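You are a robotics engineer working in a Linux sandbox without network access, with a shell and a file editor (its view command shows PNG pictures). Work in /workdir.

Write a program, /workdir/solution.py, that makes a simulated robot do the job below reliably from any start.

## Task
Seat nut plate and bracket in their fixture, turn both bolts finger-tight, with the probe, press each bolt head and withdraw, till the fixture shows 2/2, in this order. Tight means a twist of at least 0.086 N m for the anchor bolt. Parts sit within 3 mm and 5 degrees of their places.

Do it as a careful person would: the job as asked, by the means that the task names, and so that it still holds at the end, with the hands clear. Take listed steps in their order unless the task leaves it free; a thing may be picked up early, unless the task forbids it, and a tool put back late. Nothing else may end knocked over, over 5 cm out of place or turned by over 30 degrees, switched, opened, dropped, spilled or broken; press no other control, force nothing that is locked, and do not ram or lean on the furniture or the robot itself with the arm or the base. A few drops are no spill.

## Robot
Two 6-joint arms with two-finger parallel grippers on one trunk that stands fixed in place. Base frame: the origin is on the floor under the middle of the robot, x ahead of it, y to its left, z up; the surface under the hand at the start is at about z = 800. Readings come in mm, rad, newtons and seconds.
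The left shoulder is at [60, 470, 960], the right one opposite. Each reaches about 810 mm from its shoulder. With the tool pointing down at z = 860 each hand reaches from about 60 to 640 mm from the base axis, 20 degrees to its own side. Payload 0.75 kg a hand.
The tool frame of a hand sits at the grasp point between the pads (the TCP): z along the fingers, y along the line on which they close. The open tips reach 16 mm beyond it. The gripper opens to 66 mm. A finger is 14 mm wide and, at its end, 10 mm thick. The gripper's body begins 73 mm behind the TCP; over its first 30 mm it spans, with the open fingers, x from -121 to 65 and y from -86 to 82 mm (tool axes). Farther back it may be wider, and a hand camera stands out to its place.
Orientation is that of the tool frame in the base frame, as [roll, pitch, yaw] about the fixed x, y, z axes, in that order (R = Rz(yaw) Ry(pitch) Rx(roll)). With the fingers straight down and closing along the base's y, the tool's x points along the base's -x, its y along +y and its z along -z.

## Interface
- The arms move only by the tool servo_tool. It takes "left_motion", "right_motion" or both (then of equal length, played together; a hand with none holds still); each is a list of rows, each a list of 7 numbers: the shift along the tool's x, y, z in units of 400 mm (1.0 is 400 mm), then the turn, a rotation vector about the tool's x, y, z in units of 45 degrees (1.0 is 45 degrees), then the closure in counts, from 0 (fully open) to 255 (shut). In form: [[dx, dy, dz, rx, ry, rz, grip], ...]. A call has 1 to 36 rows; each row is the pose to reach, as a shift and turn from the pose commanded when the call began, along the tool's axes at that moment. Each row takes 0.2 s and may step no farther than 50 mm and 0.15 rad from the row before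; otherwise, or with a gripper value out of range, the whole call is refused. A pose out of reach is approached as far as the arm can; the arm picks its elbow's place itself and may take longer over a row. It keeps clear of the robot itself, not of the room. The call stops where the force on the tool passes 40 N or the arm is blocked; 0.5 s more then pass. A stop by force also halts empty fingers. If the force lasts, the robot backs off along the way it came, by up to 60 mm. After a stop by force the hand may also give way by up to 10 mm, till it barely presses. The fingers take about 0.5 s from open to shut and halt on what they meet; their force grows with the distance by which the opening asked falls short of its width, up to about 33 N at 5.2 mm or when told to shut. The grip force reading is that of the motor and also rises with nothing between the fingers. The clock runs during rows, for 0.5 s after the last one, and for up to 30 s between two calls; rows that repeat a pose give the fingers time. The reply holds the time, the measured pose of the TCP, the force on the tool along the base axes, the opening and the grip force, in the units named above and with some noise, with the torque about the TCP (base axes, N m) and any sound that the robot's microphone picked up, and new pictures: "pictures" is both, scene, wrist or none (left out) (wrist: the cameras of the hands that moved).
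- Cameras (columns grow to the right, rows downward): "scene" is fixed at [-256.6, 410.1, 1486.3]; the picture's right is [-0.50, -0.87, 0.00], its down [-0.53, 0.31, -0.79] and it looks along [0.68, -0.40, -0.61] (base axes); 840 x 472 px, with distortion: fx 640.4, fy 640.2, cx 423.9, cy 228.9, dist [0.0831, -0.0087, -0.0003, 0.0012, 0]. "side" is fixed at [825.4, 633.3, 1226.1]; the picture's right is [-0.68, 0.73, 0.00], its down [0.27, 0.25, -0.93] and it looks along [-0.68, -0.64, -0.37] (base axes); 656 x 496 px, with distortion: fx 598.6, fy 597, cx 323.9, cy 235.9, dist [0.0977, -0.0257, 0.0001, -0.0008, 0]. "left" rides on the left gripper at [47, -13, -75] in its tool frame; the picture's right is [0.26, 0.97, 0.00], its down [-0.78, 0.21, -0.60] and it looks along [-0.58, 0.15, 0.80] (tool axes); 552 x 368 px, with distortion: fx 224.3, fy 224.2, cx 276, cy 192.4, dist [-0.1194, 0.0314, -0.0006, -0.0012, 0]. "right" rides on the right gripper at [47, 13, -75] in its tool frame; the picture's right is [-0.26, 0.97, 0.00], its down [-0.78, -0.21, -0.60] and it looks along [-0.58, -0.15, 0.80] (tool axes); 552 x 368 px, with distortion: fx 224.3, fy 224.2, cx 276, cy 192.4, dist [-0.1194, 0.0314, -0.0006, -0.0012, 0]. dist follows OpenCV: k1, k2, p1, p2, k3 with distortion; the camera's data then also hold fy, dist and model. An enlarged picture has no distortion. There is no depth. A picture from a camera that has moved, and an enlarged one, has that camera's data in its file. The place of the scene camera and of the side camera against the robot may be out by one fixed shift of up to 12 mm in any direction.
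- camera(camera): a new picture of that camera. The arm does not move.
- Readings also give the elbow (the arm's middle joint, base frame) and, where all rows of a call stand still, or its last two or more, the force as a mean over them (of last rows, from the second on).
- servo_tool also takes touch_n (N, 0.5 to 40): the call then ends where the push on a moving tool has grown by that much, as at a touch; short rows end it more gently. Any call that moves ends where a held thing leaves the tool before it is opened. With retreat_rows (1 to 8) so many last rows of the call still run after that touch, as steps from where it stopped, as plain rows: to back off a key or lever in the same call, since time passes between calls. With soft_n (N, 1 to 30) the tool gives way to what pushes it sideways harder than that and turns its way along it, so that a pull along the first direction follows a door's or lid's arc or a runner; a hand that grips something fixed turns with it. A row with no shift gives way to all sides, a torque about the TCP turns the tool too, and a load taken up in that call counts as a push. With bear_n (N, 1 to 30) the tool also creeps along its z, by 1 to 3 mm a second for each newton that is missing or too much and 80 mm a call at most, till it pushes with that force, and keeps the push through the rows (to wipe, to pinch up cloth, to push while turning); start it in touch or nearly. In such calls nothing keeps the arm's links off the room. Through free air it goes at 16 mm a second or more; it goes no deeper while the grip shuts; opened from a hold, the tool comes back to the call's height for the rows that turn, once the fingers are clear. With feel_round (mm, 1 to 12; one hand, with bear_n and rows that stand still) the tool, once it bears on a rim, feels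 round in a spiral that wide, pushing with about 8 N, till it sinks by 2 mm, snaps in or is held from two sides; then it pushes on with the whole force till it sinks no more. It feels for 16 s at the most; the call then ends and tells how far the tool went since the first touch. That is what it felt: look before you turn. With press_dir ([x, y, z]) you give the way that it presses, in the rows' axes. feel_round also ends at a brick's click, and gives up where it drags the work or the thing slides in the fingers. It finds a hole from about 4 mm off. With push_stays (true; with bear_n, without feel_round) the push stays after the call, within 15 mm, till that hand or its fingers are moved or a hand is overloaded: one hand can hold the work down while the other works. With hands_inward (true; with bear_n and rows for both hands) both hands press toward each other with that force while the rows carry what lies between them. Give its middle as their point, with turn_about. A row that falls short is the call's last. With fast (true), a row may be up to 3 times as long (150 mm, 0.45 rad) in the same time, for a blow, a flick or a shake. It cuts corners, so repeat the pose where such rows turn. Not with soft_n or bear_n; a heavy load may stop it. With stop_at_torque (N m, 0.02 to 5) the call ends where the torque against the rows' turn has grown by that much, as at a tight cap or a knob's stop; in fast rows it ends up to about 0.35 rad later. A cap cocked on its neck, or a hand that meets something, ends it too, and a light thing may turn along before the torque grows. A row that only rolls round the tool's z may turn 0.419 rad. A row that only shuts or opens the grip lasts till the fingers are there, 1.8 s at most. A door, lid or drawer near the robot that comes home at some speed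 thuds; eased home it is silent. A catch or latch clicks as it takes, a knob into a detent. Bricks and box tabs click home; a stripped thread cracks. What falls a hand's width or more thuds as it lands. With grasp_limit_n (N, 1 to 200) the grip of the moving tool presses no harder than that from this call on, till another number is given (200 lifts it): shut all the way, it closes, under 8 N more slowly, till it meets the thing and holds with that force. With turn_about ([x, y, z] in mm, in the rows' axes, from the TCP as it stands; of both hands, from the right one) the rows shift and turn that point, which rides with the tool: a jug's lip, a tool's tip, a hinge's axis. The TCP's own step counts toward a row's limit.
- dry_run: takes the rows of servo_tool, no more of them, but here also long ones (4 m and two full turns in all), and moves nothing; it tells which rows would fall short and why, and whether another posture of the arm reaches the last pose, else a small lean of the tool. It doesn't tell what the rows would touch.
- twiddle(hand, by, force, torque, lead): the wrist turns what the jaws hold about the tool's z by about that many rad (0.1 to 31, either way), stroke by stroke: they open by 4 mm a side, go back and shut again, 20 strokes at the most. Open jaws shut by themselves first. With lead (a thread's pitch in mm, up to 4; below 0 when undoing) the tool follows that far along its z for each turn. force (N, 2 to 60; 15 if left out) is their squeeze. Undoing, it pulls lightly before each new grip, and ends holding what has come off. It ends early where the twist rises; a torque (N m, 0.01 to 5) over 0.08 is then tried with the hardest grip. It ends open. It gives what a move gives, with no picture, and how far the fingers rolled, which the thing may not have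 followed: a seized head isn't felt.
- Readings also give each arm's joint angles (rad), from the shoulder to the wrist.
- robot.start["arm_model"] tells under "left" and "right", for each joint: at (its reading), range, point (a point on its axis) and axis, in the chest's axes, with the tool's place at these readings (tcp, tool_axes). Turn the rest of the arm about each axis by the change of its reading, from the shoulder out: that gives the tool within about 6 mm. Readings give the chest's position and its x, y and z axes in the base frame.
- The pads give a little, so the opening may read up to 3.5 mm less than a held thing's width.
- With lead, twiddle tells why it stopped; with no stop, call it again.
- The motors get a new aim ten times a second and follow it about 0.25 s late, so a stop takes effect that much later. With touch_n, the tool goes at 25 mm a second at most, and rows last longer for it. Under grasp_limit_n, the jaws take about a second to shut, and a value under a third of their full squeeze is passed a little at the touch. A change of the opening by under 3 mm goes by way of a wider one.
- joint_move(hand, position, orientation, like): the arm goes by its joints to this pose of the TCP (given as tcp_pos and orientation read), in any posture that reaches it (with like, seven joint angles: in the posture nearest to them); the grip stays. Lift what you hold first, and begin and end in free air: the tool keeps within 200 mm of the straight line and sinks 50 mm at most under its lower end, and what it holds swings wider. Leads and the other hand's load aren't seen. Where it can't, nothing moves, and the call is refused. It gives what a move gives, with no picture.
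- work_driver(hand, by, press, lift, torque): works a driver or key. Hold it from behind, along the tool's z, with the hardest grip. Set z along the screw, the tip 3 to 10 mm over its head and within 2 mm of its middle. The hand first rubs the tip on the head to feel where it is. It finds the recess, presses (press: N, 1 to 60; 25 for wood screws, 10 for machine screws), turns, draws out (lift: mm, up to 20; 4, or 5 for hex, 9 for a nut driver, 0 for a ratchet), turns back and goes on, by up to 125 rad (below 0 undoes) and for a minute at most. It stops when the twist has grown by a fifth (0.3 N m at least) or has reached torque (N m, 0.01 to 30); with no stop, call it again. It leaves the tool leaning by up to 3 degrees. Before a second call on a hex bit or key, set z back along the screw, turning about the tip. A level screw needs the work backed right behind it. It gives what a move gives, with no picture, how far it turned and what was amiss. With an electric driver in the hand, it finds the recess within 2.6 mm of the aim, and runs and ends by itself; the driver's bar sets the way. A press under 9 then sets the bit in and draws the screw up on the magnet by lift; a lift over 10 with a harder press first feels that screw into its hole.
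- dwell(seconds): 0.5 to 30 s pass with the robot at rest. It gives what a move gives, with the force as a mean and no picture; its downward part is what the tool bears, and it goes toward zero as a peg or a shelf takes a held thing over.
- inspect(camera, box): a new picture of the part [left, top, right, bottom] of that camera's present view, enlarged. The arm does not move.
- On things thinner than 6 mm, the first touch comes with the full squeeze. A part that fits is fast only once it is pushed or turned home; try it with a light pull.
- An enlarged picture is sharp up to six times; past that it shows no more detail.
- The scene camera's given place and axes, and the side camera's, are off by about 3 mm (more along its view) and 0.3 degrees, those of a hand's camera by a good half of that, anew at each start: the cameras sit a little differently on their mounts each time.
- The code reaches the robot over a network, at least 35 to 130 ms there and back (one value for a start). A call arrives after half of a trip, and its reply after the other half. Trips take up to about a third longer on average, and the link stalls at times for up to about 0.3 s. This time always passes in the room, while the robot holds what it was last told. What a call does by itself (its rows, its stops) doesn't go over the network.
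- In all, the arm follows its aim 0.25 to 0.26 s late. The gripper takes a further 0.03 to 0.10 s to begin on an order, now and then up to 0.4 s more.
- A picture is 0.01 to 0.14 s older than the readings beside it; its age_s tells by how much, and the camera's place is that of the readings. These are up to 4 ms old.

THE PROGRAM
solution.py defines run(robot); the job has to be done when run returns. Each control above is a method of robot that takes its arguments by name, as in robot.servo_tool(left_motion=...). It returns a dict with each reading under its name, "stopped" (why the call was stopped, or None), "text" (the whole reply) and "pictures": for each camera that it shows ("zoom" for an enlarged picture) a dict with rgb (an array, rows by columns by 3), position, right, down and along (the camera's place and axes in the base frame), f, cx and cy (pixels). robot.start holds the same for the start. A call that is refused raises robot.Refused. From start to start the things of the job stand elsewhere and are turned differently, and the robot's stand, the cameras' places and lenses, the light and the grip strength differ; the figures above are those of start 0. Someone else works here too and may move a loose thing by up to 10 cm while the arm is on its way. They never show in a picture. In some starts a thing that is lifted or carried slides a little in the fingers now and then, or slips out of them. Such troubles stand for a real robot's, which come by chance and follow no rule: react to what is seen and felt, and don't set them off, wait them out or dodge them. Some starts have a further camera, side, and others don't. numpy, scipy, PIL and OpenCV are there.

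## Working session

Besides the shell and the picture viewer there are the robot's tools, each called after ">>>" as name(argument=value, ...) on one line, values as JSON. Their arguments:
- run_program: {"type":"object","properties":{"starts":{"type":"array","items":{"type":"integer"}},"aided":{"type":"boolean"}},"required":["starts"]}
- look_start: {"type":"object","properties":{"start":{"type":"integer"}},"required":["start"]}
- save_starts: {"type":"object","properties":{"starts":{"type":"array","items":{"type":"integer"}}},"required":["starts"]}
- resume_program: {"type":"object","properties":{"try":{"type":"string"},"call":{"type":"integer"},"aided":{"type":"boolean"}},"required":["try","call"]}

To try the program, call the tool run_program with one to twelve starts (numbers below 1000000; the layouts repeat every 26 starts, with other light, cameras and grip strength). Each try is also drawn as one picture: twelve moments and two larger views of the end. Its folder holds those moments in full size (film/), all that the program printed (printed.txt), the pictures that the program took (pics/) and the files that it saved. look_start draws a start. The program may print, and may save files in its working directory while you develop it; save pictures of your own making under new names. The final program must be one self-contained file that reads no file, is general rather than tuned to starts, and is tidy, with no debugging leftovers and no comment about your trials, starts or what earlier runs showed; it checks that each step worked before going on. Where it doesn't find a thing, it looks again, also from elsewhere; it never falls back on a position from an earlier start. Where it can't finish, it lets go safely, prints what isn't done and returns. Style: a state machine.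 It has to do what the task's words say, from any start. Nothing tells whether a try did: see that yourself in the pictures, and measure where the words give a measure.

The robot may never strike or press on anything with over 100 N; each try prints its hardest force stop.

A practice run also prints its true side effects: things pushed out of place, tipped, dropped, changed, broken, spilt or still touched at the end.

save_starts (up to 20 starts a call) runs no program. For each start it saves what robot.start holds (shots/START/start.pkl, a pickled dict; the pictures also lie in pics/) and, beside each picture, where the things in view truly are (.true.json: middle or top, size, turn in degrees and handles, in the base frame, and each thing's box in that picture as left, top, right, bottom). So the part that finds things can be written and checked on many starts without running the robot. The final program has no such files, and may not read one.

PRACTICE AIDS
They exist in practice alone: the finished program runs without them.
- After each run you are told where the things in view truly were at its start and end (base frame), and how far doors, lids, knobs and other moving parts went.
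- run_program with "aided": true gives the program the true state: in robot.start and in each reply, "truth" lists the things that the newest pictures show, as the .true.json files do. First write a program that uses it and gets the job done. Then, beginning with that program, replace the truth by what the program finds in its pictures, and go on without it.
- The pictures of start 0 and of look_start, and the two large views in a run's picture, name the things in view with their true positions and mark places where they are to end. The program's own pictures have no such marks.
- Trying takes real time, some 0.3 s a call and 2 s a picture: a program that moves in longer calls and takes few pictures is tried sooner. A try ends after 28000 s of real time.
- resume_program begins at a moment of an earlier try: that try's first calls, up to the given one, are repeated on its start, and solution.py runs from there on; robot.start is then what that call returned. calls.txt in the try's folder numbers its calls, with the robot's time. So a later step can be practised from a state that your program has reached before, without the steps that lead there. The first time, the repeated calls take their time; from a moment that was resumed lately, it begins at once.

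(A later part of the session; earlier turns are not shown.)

View /workdir/v/m1.png

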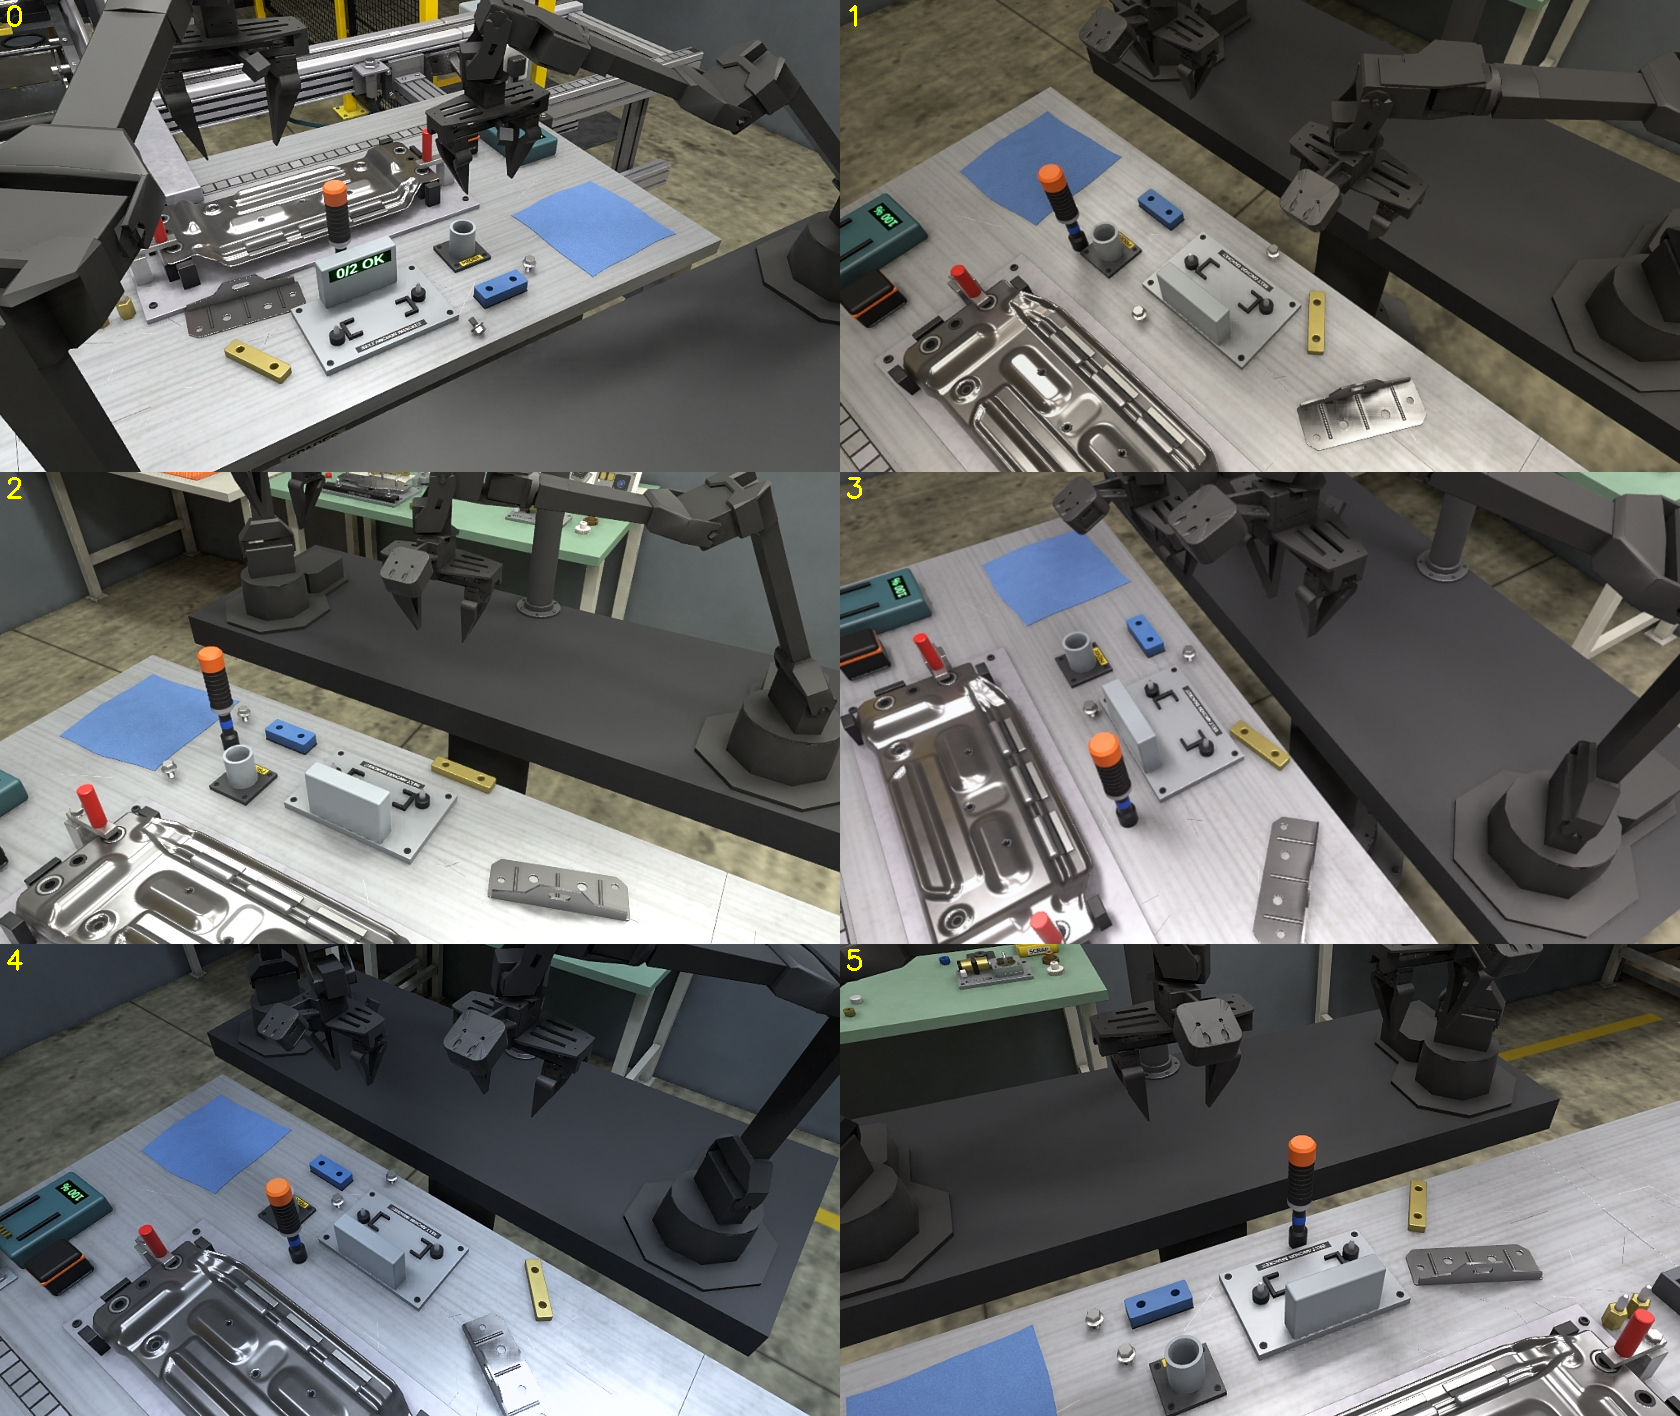

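View /workdir/v/m2.png

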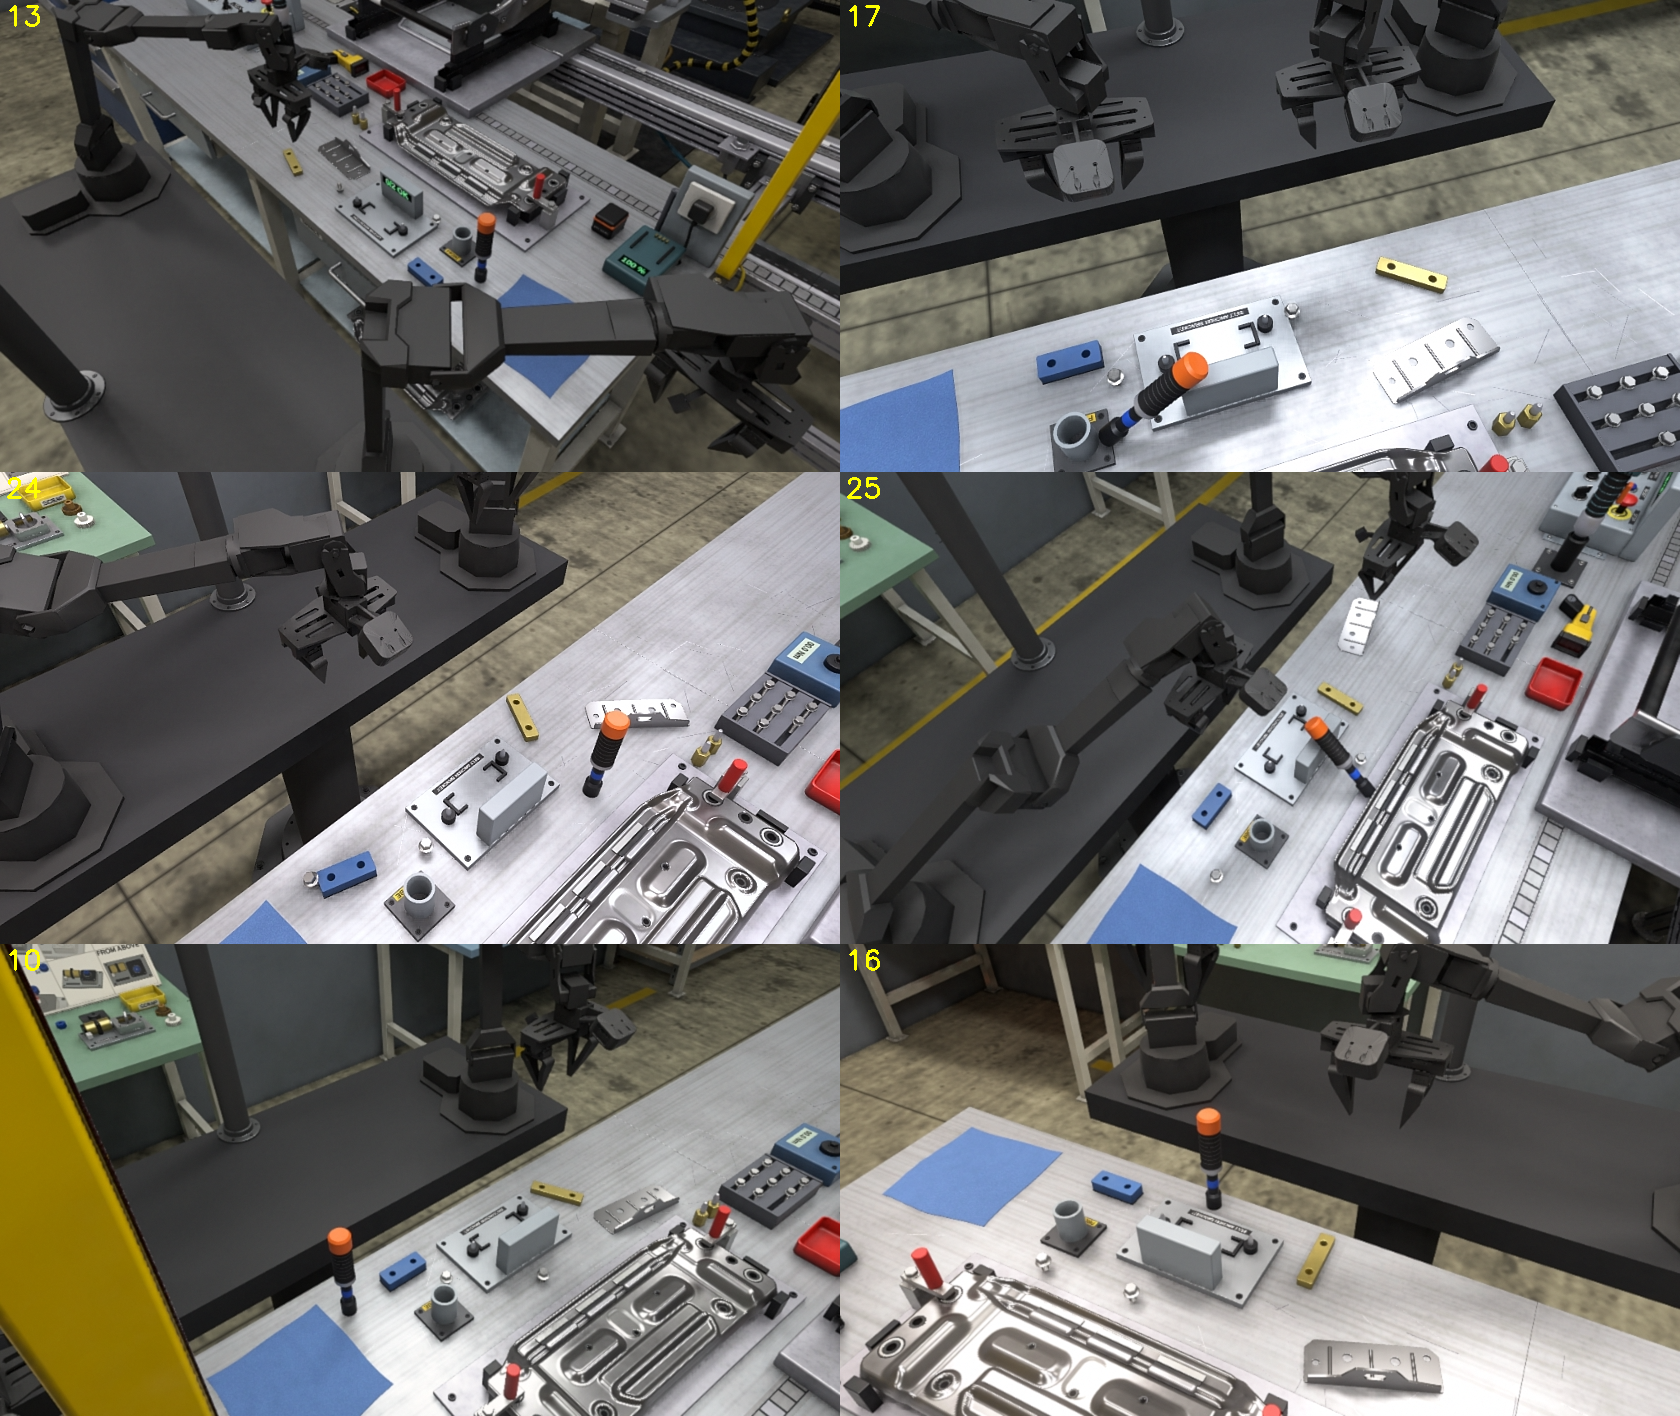

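```bash
cd /workdir; cat > reach.py <<'E'
import json,glob,pickle,numpy as np
def things(s):
    th={}
    for c in ['scene','right','left','side']:
        try: t=json.load(open(f'shots/{s}/pics/000_{c}.true.json'))['things']
        except: continue
        for x in t: th[(x['name'],tuple(x['centre']))]=x
    return [th[k] for k in sorted(th)]
if __name__=='__main__':
  for s in range(26):
    T=things(s); out=f'{s:2d} '
    for n in ('bracket fixture','nut plate','anchor bracket','anchor bolt','probe'):
        for x in T:
            if x['name']==n:
                c=np.array(x['centre'])
                if n=='bracket fixture': c=c-[20,0,0]
                out+=f"{n[-7:]:>7} L{np.hypot(c[0]-60,c[1]-470):3.0f} R{np.hypot(c[0]-60,c[1]+470):3.0f}{'*' if x['tilt'] else ' '}|"
    print(out)
E
python3 reach.py
cat > solution.py <<'E'
import numpy as np, pickle
def run(robot):
    s=robot.start
    print(s.keys())
    print(s.get('truth'))
    def proj(p,X):
        d=np.array(X)-p['position']
        return p['cx']+p['f']*d@p['right']/(d@p['along']), p['cy']+p['f']*d@p['down']/(d@p['along'])
    for cam in ('scene','side'):
        p=s['pictures'][cam]
        for X,w in (([358,140,820],90),([468,298,819],75),([358,317,807],50),([328,-121,813],25),([259,26,811],25),([456,145,890],90),([400,-50,820],50)):
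            u,v=proj(p,X)
            try:
                r=robot.inspect(camera=cam,box=[int(u-w),int(v-w*.75),int(u+w),int(v+w*.75)])
                z=r['pictures']['zoom']
                print(r.keys(),{a:(b if a!='rgb' else b.shape) for a,b in z.items()},r['text'])
            except robot.Refused as e: print(e)
E
```

```text
 0 fixture L431 R670 |t plate L335 R842 |bracket L443 R870 |or bolt L487 R534*|or bolt L649 R440 |  probe L512 R731 |
 1 fixture L581 R565 |t plate L446 R664 |bracket L410 R812 |or bolt L525 R528 |or bolt L710 R601 |  probe L838 R481 |
 2 fixture L581 R564 |t plate L455 R598 |bracket L405 R824 |or bolt L826 R332 |or bolt L895 R475 |  probe L824 R402 |
 3 fixture L512 R581 |t plate L388 R640 |bracket L312 R845 |or bolt L580 R446 |or bolt L646 R568 |  probe L526 R739 |
 4 fixture L471 R625 |t plate L272 R821 |bracket L382 R894 |or bolt L508 R505 |or bolt L588 R516 |  probe L635 R606 |
 5 fixture L512 R581 |t plate L310 R756 |bracket L404 R804 |or bolt L738 R339 |or bolt L741 R402 |  probe L462 R571 |
 6 fixture L573 R635 |t plate L524 R812 |bracket L411 R907 |or bolt L487 R623 |or bolt L700 R581 |  probe L800 R405 |
 7 fixture L598 R495 |t plate L394 R661 |bracket L469 R742 |or bolt L841 R447 |or bolt L753 R513 |  probe L703 R557 |
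 8 fixture L431 R670 |t plate L581 R661 |bracket L388 R935 |or bolt L689 R390 |or bolt L575 R527 |  probe L665 R463 |
 9 fixture L471 R625 |t plate L339 R703 |bracket L384 R916 |or bolt L616 R508 |or bolt L541 R722 |  probe L703 R373 |
10 fixture L361 R762 |t plate L280 R915 |bracket L389 R1039 |or bolt L483 R643 |or bolt L469 R806 |  probe L587 R476 |
11 fixture L555 R537 |t plate L493 R525 |bracket L375 R847 |or bolt L820 R278 |or bolt L840 R431 |  probe L548 R690 |
12 fixture L554 R537 |t plate L383 R692 |bracket L420 R806 |or bolt L625 R400 |or bolt L816 R307 |  probe L842 R357 |
13 fixture L610 R595 |t plate L392 R852 |bracket L517 R837 |or bolt L503 R719*|or bolt L743 R596 |  probe L864 R468 |
14 fixture L431 R670 |t plate L276 R856 |bracket L365 R937 |or bolt L365 R659 |or bolt L609 R615 |  probe L574 R669 |
15 fixture L688 R416 |t plate L510 R753 |bracket L600 R598 |or bolt L830 R342 |or bolt L780 R532 |  probe L852 R483 |
16 fixture L755 R418 |t plate L594 R515 |bracket L572 R691 |or bolt L858 R515 |or bolt L987 R481 |  probe L756 R338 |
17 fixture L651 R558 |t plate L422 R791 |bracket L541 R835 |or bolt L553 R635 |or bolt L771 R473 |  probe L775 R554*|
18 fixture L512 R581 |t plate L330 R733 |bracket L363 R873 |or bolt L500 R717 |or bolt L802 R463 |  probe L654 R567 |
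19 fixture L688 R416 |t plate L577 R607 |bracket L412 R713 |or bolt L939 R318 |or bolt L738 R566 |  probe L529 R500 |
20 fixture L688 R416 |t plate L484 R602 |bracket L527 R663 |or bolt L580 R446 |or bolt L949 R307 |  probe L778 R506 |
21 fixture L471 R625 |t plate L318 R758 |bracket L316 R874 |or bolt L723 R429 |or bolt L542 R716 |  probe L691 R369 |
22 fixture L431 R670 |t plate L301 R742 |bracket L281 R923 |or bolt L543 R480 |or bolt L681 R484 |  probe L584 R668 |
23 fixture L471 R625 |t plate L319 R812 |bracket L471 R835 |or bolt L387 R735 |or bolt L727 R574 |  probe L750 R480 |
24 fixture L573 R635 |t plate L420 R756 |bracket L470 R952 |or bolt L783 R403*|or bolt L686 R555 |  probe L581 R819 |
25 fixture L431 R670 |t plate L366 R823 |bracket L251 R995 |or bolt L696 R462 |or bolt L510 R778 |  probe L524 R724*|
```

>>> run_program(starts=[0], aided=true)

```text
start 0: the program ran to its end; ended at 2 s after 14 calls; force stops 0; side effects: none; picture: runs/003_start0/film.png
truly, at the start (base frame, mm): nut plate middle [358.0, 317.0, 807.0], turned -150.0 degrees; anchor bracket middle [468.0, 298.0, 819.0], turned -97.0 degrees; anchor bolt middle [328.0, -121.0, 813.0], turned -2.0 degrees; anchor bolt middle [259.0, 26.0, 811.0], turned 131.0 degrees; probe middle [456.0, 145.0, 890.0], turned -64.0 degrees; bracket fixture middle [358.0, 140.0, 844.0], turned -90.0 degrees; bolt block middle [305.0, -50.0, 811.0], turned -90.0 degrees; right nest clamp middle [605.0, -101.0, 882.0], turned to 0.0 degrees (shut 0.0, open 100.0); shop rag middle [373.0, -292.0, 801.0]; right bench drawer middle [390.0, 100.0, 677.0], slid to 0.0 (shut 0.0, open 330.0); left nest clamp middle [605.0, 381.0, 882.0], turned to 0.0 degrees (shut 0.0, open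 100.0); seat pan middle [630.0, 140.0, 843.0], turned -90.0 degrees
truly, at the end (base frame, mm): nut plate middle [358.0, 317.0, 807.0], turned -150.0 degrees; anchor bracket middle [468.0, 298.0, 819.0], turned -97.0 degrees; anchor bolt middle [328.0, -121.0, 813.0], turned -2.0 degrees; anchor bolt middle [259.0, 26.0, 811.0], turned 131.0 degrees; probe middle [456.0, 145.0, 890.0], turned -64.0 degrees; bracket fixture middle [358.0, 140.0, 844.0], turned -90.0 degrees; bolt block middle [305.0, -50.0, 811.0], turned -90.0 degrees; right nest clamp middle [605.0, -101.0, 882.0], turned to 0.0 degrees (shut 0.0, open 100.0); shop rag middle [373.0, -292.0, 801.0]; right bench drawer middle [390.0, 100.0, 677.0], slid to 0.0 (shut 0.0, open 330.0); left nest clamp middle [605.0, 381.0, 882.0], turned to 0.0 degrees (shut 0.0, open 100.0); seat pan middle [630.0, 140.0, 843.0], turned -90.0 degrees
truly, parts that move: right nest clamp turns from 0 (shut) to 100 (open) degrees: 0 at the start, 0 to 0 on the way, 0 at the end; right bench drawer slides from 0 (shut) to 330 (open) mm: 0 at the start, 0 to 0 on the way, 0 at the end; left nest clamp turns from 0 (shut) to 100 (open) degrees: 0 at the start, 0 to 0 on the way, 0 at the end
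': (502, 656, 3)} 3.66 times; it has an f, cx and cy of its own
dict_keys(['stopped', 'text', '4.40 times; it has an f, cx and cy of its own', 'truth', 'pictures']) {'position': array([ 825.4,  633.3, 1226.1]), 'right': array([-0.6833,  0.7301,  0.    ]), 'down': array([ 0.2666,  0.2495, -0.9309]), 'along': array([-0.6797, -0.6361, -0.3652]), 'f': 2635.6, 'cx': 331.5, 'cy': -610.5, 'age_s': 0.033, 'rgb': (502, 656, 3)} 4.40 times; it has an f, cx and cy of its own
dict_keys(['stopped', 'text', '6.61 times; it has an f, cx and cy of its own', 'truth', 'pictures']) {'position': array([ 825.4,  633.3, 1226.1]), 'right': array([-0.6833,  0.7301,  0.    ]), 'down': array([ 0.2666,  0.2495, -0.9309]), 'along': array([-0.6797, -0.6361, -0.3652]), 'f': 3957.9, 'cx': -184.4, 'cy': -836.4, 'age_s': 0.046, 'rgb': (502, 656, 3)} 6.61 times; it has an f, cx and cy of its own
dict_keys(['stopped', 'text', '13.20 times; it has an f, cx and cy of its own', 'truth', 'pictures']) {'position': array([ 825.4,  633.3, 1226.1]), 'right': array([-0.6833,  0.7301,  0.    ]), 'down': array([ 0.2666,  0.2495, -0.9309]), 'along': array([-0.6797, -0.6361, -0.3652]), 'f': 7903.4, 'cx': 2045.9, 'cy': -264.0, 'age_s': 0.046, 'rgb': (502, 656, 3)} 13.20 times; it has an f, cx and cy of its own
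dict_keys(['stopped', 'text', '13.14 times; it has an f, cx and cy of its own', 'truth', 'pictures']) {'position': array([ 825.4,  633.3, 1226.1]), 'right': array([-0.6833,  0.7301,  0.    ]), 'down': array([ 0.2666,  0.2495, -0.9309]), 'along': array([-0.6797, -0.6361, -0.3652]), 'f': 7863.1, 'cx': 811.7, 'cy': -460.8, 'age_s': 0.046, 'rgb': (502, 656, 3)} 13.14 times; it has an f, cx and cy of its own
dict_keys(['stopped', 'text', '3.68 times; it has an f, cx and cy of its own', 'truth', 'pictures']) {'position': array([ 825.4,  633.3, 1226.1]), 'right': array([-0.6833,  0.7301,  0.    ]), 'down': array([ 0.2666,  0.2495, -0.9309]), 'along': array([-0.6797, -0.6361, -0.3652]), 'f': 2201.6, 'cx': 662.6, 'cy': -44.8, 'age_s': 0.035, 'rgb': (502, 656, 3)} 3.68 times; it has an f, cx and cy of its own
dict_keys(['stopped', 'text', '6.66 times; it has an f, cx and cy of its own', 'truth', 'pictures']) {'position': array([ 825.4,  633.3, 1226.1]), 'right': array([-0.6833,  0.7301,  0.    ]), 'down': array([ 0.2666,  0.2495, -0.9309]), 'along': array([-0.6797, -0.6361, -0.3652]), 'f': 3987.9, 'cx': 1278.2, 'cy': -177.8, 'age_s': 0.025, 'rgb': (502, 656, 3)} 6.66 times; it has an f, cx and cy of its own
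```

```bash
cd /workdir; ls runs/003_start0 runs/003_start0/*/; cat runs/003_start0/calls.txt; cat > grid.py <<'E'
import cv2,numpy as np,sys
def grid(ims,out,cols=3,w=None):
    ims=[cv2.imread(i) if isinstance(i,str) else i for i in ims]
    if w: ims=[cv2.resize(i,(w,int(i.shape[0]*w/i.shape[1])),interpolation=cv2.INTER_AREA if i.shape[1]>w else cv2.INTER_CUBIC) for i in ims]
    h=max(i.shape[0] for i in ims); W=max(i.shape[1] for i in ims)
    ims=[cv2.copyMakeBorder(i,0,h-i.shape[0],0,W-i.shape[1],0) for i in ims]
    cols=min(cols,len(ims))
    while len(ims)%cols: ims.append(ims[0]*0)
    cv2.imwrite(out,np.vstack([np.hstack(ims[i:i+cols]) for i in range(0,len(ims),cols)]))
if __name__=='__main__':
    grid(sys.argv[4:],sys.argv[1],int(sys.argv[2]),int(sys.argv[3]))
E
python3 grid.py v/a.png 3 600 $(ls runs/003_start0/pics/*zoom*.png | head -14 | sed -n '1p;2p;3p;4p;5p;7p;8p;9p;13p')
```

```text
runs/003_start0:
calls.txt
film
film.png
pics
printed.txt
solution.py

runs/003_start0/film/:
00_0s.png
01_0s.png
02_0s.png
03_0s.png
04_0s.png
05_0s.png
06_2s.png
07_2s.png
08_2s.png
09_2s.png
10_2s.png
11_2s.png

runs/003_start0/pics/:
000_left.json
000_left.png
000_right.json
000_right.png
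000_scene.json
000_scene.png
000_side.json
000_side.png
001_zoom.json
001_zoom.png
002_zoom.json
002_zoom.png
003_zoom.json
003_zoom.png
004_zoom.json
004_zoom.png
005_zoom.json
005_zoom.png
006_zoom.json
006_zoom.png
007_zoom.json
007_zoom.png
008_zoom.json
008_zoom.png
009_zoom.json
009_zoom.png
010_zoom.json
010_zoom.png
011_zoom.json
011_zoom.png
012_zoom.json
012_zoom.png
013_zoom.json
013_zoom.png
014_zoom.json
014_zoom.png
1 0.2 s inspect
2 0.4 s inspect
3 0.4 s inspect
4 0.6 s inspect
5 0.6 s inspect
6 0.8 s inspect
7 0.8 s inspect
8 0.9 s inspect
9 1.2 s inspect
10 1.3 s inspect
11 1.4 s inspect
12 1.5 s inspect
13 1.6 s inspect
14 1.7 s inspect
```

View /workdir/v/a.png

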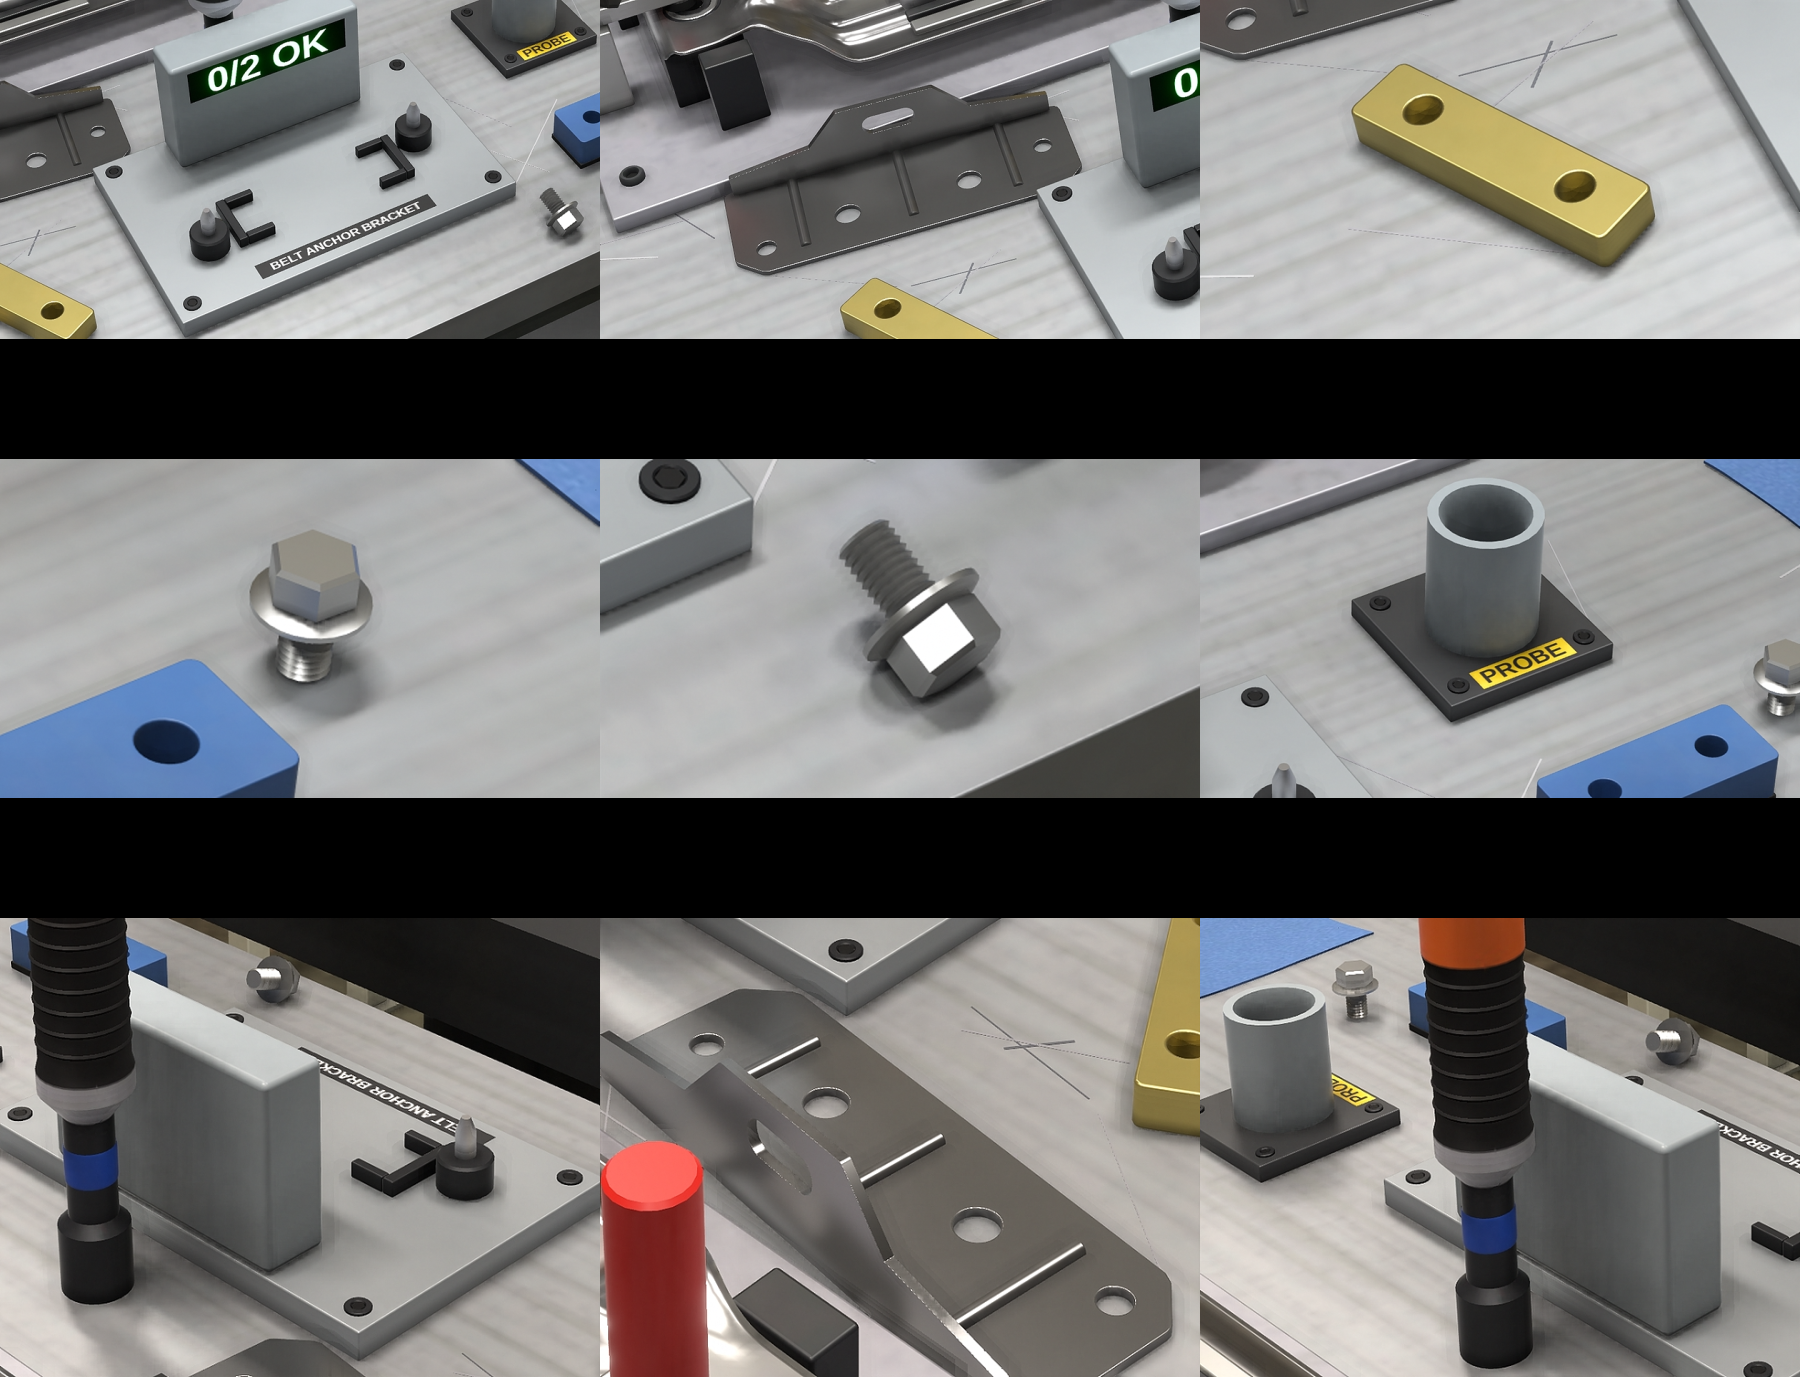

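```bash
cd /workdir; cat > dev.py <<'E'
import numpy as np, pickle
from scipy.spatial.transform import Rotation as Rot
def rv(v): return Rot.from_rotvec(v).as_matrix()
def logR(R): return Rot.from_matrix(R).as_rotvec()
DOWN=np.diag([-1.,1,-1])
def down(yaw,tilt=0): return rv([0,0,np.radians(yaw)])@DOWN@rv([0,np.radians(tilt),0])
class Dev:
    def __init__(s,robot):
        s.r=robot; s.last=robot.start; s.log=[]; s.grip={'left':0,'right':0}
        s.cmd={h:s.pose(h) for h in('left','right')}
    def pose(s,h): return np.array(s.last[h+'_tcp_pos']),Rot.from_euler('xyz',s.last[h+'_orientation']).as_matrix()
    def note(s,r,tag=''):
        if 'left_tcp_pos' in r or 'right_tcp_pos' in r: s.last={**s.last,**r}
        s.log.append(dict(tag=tag,reply=r,last={k:v for k,v in s.last.items() if k not in('pictures','truth')},cmd=dict(s.cmd)))
        return r
    def go(s,h,p,R=None,step=30,hold=0,grip=None,tag='go',**kw):
        p0,R0=s.cmd[h]; p=np.array(p,float); R=R0 if R is None else R
        if grip is not None: s.grip[h]=grip
        d=R0.T@(p-p0); w=logR(R0.T@R)
        n=int(max(1,np.ceil(np.linalg.norm(d)/step),np.ceil(np.linalg.norm(w)/.12)))
        rows=[[*(d*k/n/400),*(w*k/n/(np.pi/4)),s.grip[h]] for k in range(1,n+1)]
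        rows+=[rows[-1]]*hold
        r=s.r.servo_tool(**{h+'_motion':[[float(x) for x in q] for q in rows]},**kw)
        s.cmd[h]=(p,R); s.note(r,tag)
        pm,Rm=s.pose(h)
        if r['stopped']: s.cmd[h]=(pm,Rm)
        print(tag,h,'t',r['t'],'cmd',p.round(1),'err',(pm-p).round(1),np.degrees(logR(Rm@R.T)).round(1),'F',r[h+'_force'],'gap',r[h+'_finger_gap'],r['stopped'])
        return r
    def pic(s,c,tag=''): return s.note(s.r.camera(camera=c),tag)
    def zoom(s,c,box,tag=''): return s.note(s.r.inspect(camera=c,box=[int(b) for b in box]),tag)
    def save(s): pickle.dump(s.log,open('log.pkl','wb'))
E
cat > prog.py <<'E'
def run(robot):
    d=Dev(robot)
    print(robot.start['truth'])
    d.go('right',[300,-300,1100],down(0))
    h='left'
    r=d.go(h,[300,200,1050],down(0)); print(r['text']); print(r.keys())
    d.pic(h); d.zoom(h,[0,0,552,368])
    for p,yaw,t in (([300,170,1000],0,0),([290,140,940],0,0),([290,140,1020],0,-30),([300,200,1020],-45,0),([300,200,1020],-90,0),([330,120,1040],-90,0),([330,80,1040],0,0),([330,80,1040],60,0),([300,140,1040],0,0),([280,140,900],0,0)):
        d.go(h,p,down(yaw,t),hold=2); d.zoom(h,[0,0,552,368]); d.zoom(h,[138,0,414,184])
    d.go(h,[280,140,960],down(0),hold=2)
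    p=d.cmd[h][0]
    for ax in range(3):
        for sg in (1,-1,-1,1):
            for k in range(4):
                p=p+sg*np.eye(3)[ax]*1.0
                d.go(h,p,tag='small')
    d.save()
E
cat dev.py prog.py > solution.py
```

```text
(no output)
```

>>> run_program(starts=[22], aided=true)

```text
start 22: the program ran to its end; ended at 67 s after 83 calls; force stops 0; side effects: none; picture: runs/004_start22/film.png
truly, at the start (base frame, mm): nut plate middle [260.0, 245.0, 807.0], turned -84.0 degrees; anchor bracket middle [335.0, 411.0, 819.0], turned -80.0 degrees; anchor bolt middle [261.0, -34.0, 813.0], turned -26.0 degrees; anchor bolt middle [396.0, -122.0, 813.0], turned 107.0 degrees; probe middle [472.0, 56.0, 890.0], turned -11.0 degrees; bracket fixture middle [358.0, 140.0, 844.0], turned -90.0 degrees; bolt block middle [305.0, -50.0, 811.0], turned -90.0 degrees; shop rag middle [373.0, -292.0, 801.0]; right nest clamp middle [605.0, -101.0, 882.0], turned to 0.0 degrees (shut 0.0, open 100.0); right bench drawer middle [390.0, 100.0, 677.0], slid to 0.0 (shut 0.0, open 330.0)
truly, at the end (base frame, mm): nut plate middle [260.0, 245.0, 807.0], turned -84.0 degrees; anchor bracket middle [335.0, 411.0, 819.0], turned -80.0 degrees; anchor bolt middle [261.0, -34.0, 813.0], turned -26.0 degrees; anchor bolt middle [396.0, -122.0, 813.0], turned 107.0 degrees; probe middle [472.0, 56.0, 890.0], turned -11.0 degrees; bracket fixture middle [358.0, 140.0, 844.0], turned -90.0 degrees; bolt block middle [305.0, -50.0, 811.0], turned -90.0 degrees; right bench drawer middle [390.0, 100.0, 677.0], slid to 0.0 (shut 0.0, open 330.0); shop rag middle [373.0, -292.0, 801.0]; seat pan middle [630.0, 140.0, 843.0], turned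 -90.0 degrees; right nest clamp middle [605.0, -101.0, 882.0], turned to 0.0 degrees (shut 0.0, open 100.0); left nest clamp middle [605.0, 381.0, 882.0], turned to 0.0 degrees (shut 0.0, open 100.0); alignment pin middle [545.0, 450.0, 827.0], turned -70.0 degrees
truly, parts that move: right nest clamp turns from 0 (shut) to 100 (open) degrees: 0 at the start, 0 to 0 on the way, 0 at the end; right bench drawer slides from 0 (shut) to 330 (open) mm: 0 at the start, 0 to 0 on the way, 0 at the end; left nest clamp turns from 0 (shut) to 100 (open) degrees: 0 at the start, 0 to 0 on the way, 0 at the end
  2.9 -5.7] [ 1.   0.4 -0.2] F [-1.5, 5.0, -5.5] gap 66.2 None
small left t 50.9 cmd [280. 137. 960.] err [ 0.1  2.5 -4.2] [ 0.7  0.2 -0.1] F [-4.4, 7.6, -5.4] gap 66.2 None
small left t 51.7 cmd [280. 136. 960.] err [ 0.2  3.2 -3.7] [ 0.7  0.2 -0.1] F [-4.5, 8.0, -5.0] gap 66.2 None
small left t 52.5 cmd [280. 137. 960.] err [ 0.   2.  -3.6] [ 0.7  0.2 -0.1] F [-4.4, 7.0, -4.2] gap 66.2 None
small left t 53.3 cmd [280. 138. 960.] err [ 0.   0.9 -3.4] [ 0.7  0.2 -0.1] F [-0.1, -0.4, -1.5] gap 66.2 None
small left t 54.0 cmd [280. 139. 960.] err [ 0.1 -0.1 -3.4] [ 0.6  0.2 -0.1] F [1.6, -4.3, 0.0] gap 66.2 None
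small left t 54.8 cmd [280. 140. 960.] err [ 0.1 -1.  -3.3] [ 0.6  0.2 -0.1] F [-0.1, -2.1, -1.5] gap 66.2 None
small left t 55.6 cmd [280. 140. 961.] err [ 0.9 -0.7 -4.2] [ 0.7  0.2 -0.1] F [1.0, -3.6, -2.6] gap 66.2 None
small left t 56.4 cmd [280. 140. 962.] err [ 0.6 -0.2 -5.1] [ 0.8  0.2 -0.1] F [2.2, -2.6, -3.8] gap 66.2 None
small left t 57.2 cmd [280. 140. 963.] err [ 0.2  0.4 -6.1] [ 0.9  0.3 -0.1] F [0.0, -0.7, -4.7] gap 66.2 None
small left t 58.0 cmd [280. 140. 964.] err [ 0.2  0.4 -6.9] [ 0.9  0.3 -0.1] F [-0.3, -0.1, -5.7] gap 66.2 None
small left t 58.8 cmd [280. 140. 963.] err [ 0.3  0.4 -5.7] [ 0.9  0.3 -0.1] F [0.8, -0.6, -3.6] gap 66.2 None
small left t 59.5 cmd [280. 140. 962.] err [ 0.3  0.3 -4.6] [ 0.9  0.3 -0.1] F [1.7, -1.3, -2.8] gap 66.2 None
small left t 60.3 cmd [280. 140. 961.] err [ 0.3  0.2 -3.6] [ 0.9  0.3 -0.1] F [2.3, -1.3, -0.9] gap 66.2 None
small left t 61.1 cmd [280. 140. 960.] err [ 0.5 -0.1 -2.6] [ 0.7  0.2 -0.1] F [3.3, -3.1, 2.0] gap 66.2 None
small left t 61.9 cmd [280. 140. 959.] err [ 0.6 -0.7 -1.5] [ 0.6  0.1 -0.1] F [3.3, -5.1, 3.1] gap 66.2 None
small left t 62.7 cmd [280. 140. 958.] err [ 0.8 -0.4 -1.4] [ 0.6  0.1 -0.1] F [5.9, -7.9, 3.9] gap 66.2 None
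small left t 63.4 cmd [280. 140. 957.] err [ 0.8 -0.4 -0.9] [ 0.5  0.1 -0.1] F [5.5, -7.8, 4.2] gap 66.2 None
small left t 64.2 cmd [280. 140. 956.] err [ 0.8 -0.5 -0.1] [ 0.5  0.1 -0.1] F [4.7, -7.8, 3.7] gap 66.2 None
small left t 65.0 cmd [280. 140. 957.] err [ 0.7 -0.3 -1.2] [ 0.5  0.1 -0.1] F [3.8, -6.7, 2.3] gap 66.2 None
small left t 65.8 cmd [280. 140. 958.] err [ 0.7 -0.2 -2.3] [ 0.5  0.1 -0.1] F [3.2, -4.4, 1.0] gap 66.2 None
small left t 66.5 cmd [280. 140. 959.] err [ 0.6 -0.1 -3.3] [ 0.5  0.1 -0.1] F [1.2, -0.3, -2.4] gap 66.2 None
small left t 67.3 cmd [280. 140. 960.] err [ 0.4  0.2 -4. ] [ 0.7  0.2 -0.1] F [0.3, -0.2, -3.5] gap 66.2 None
```

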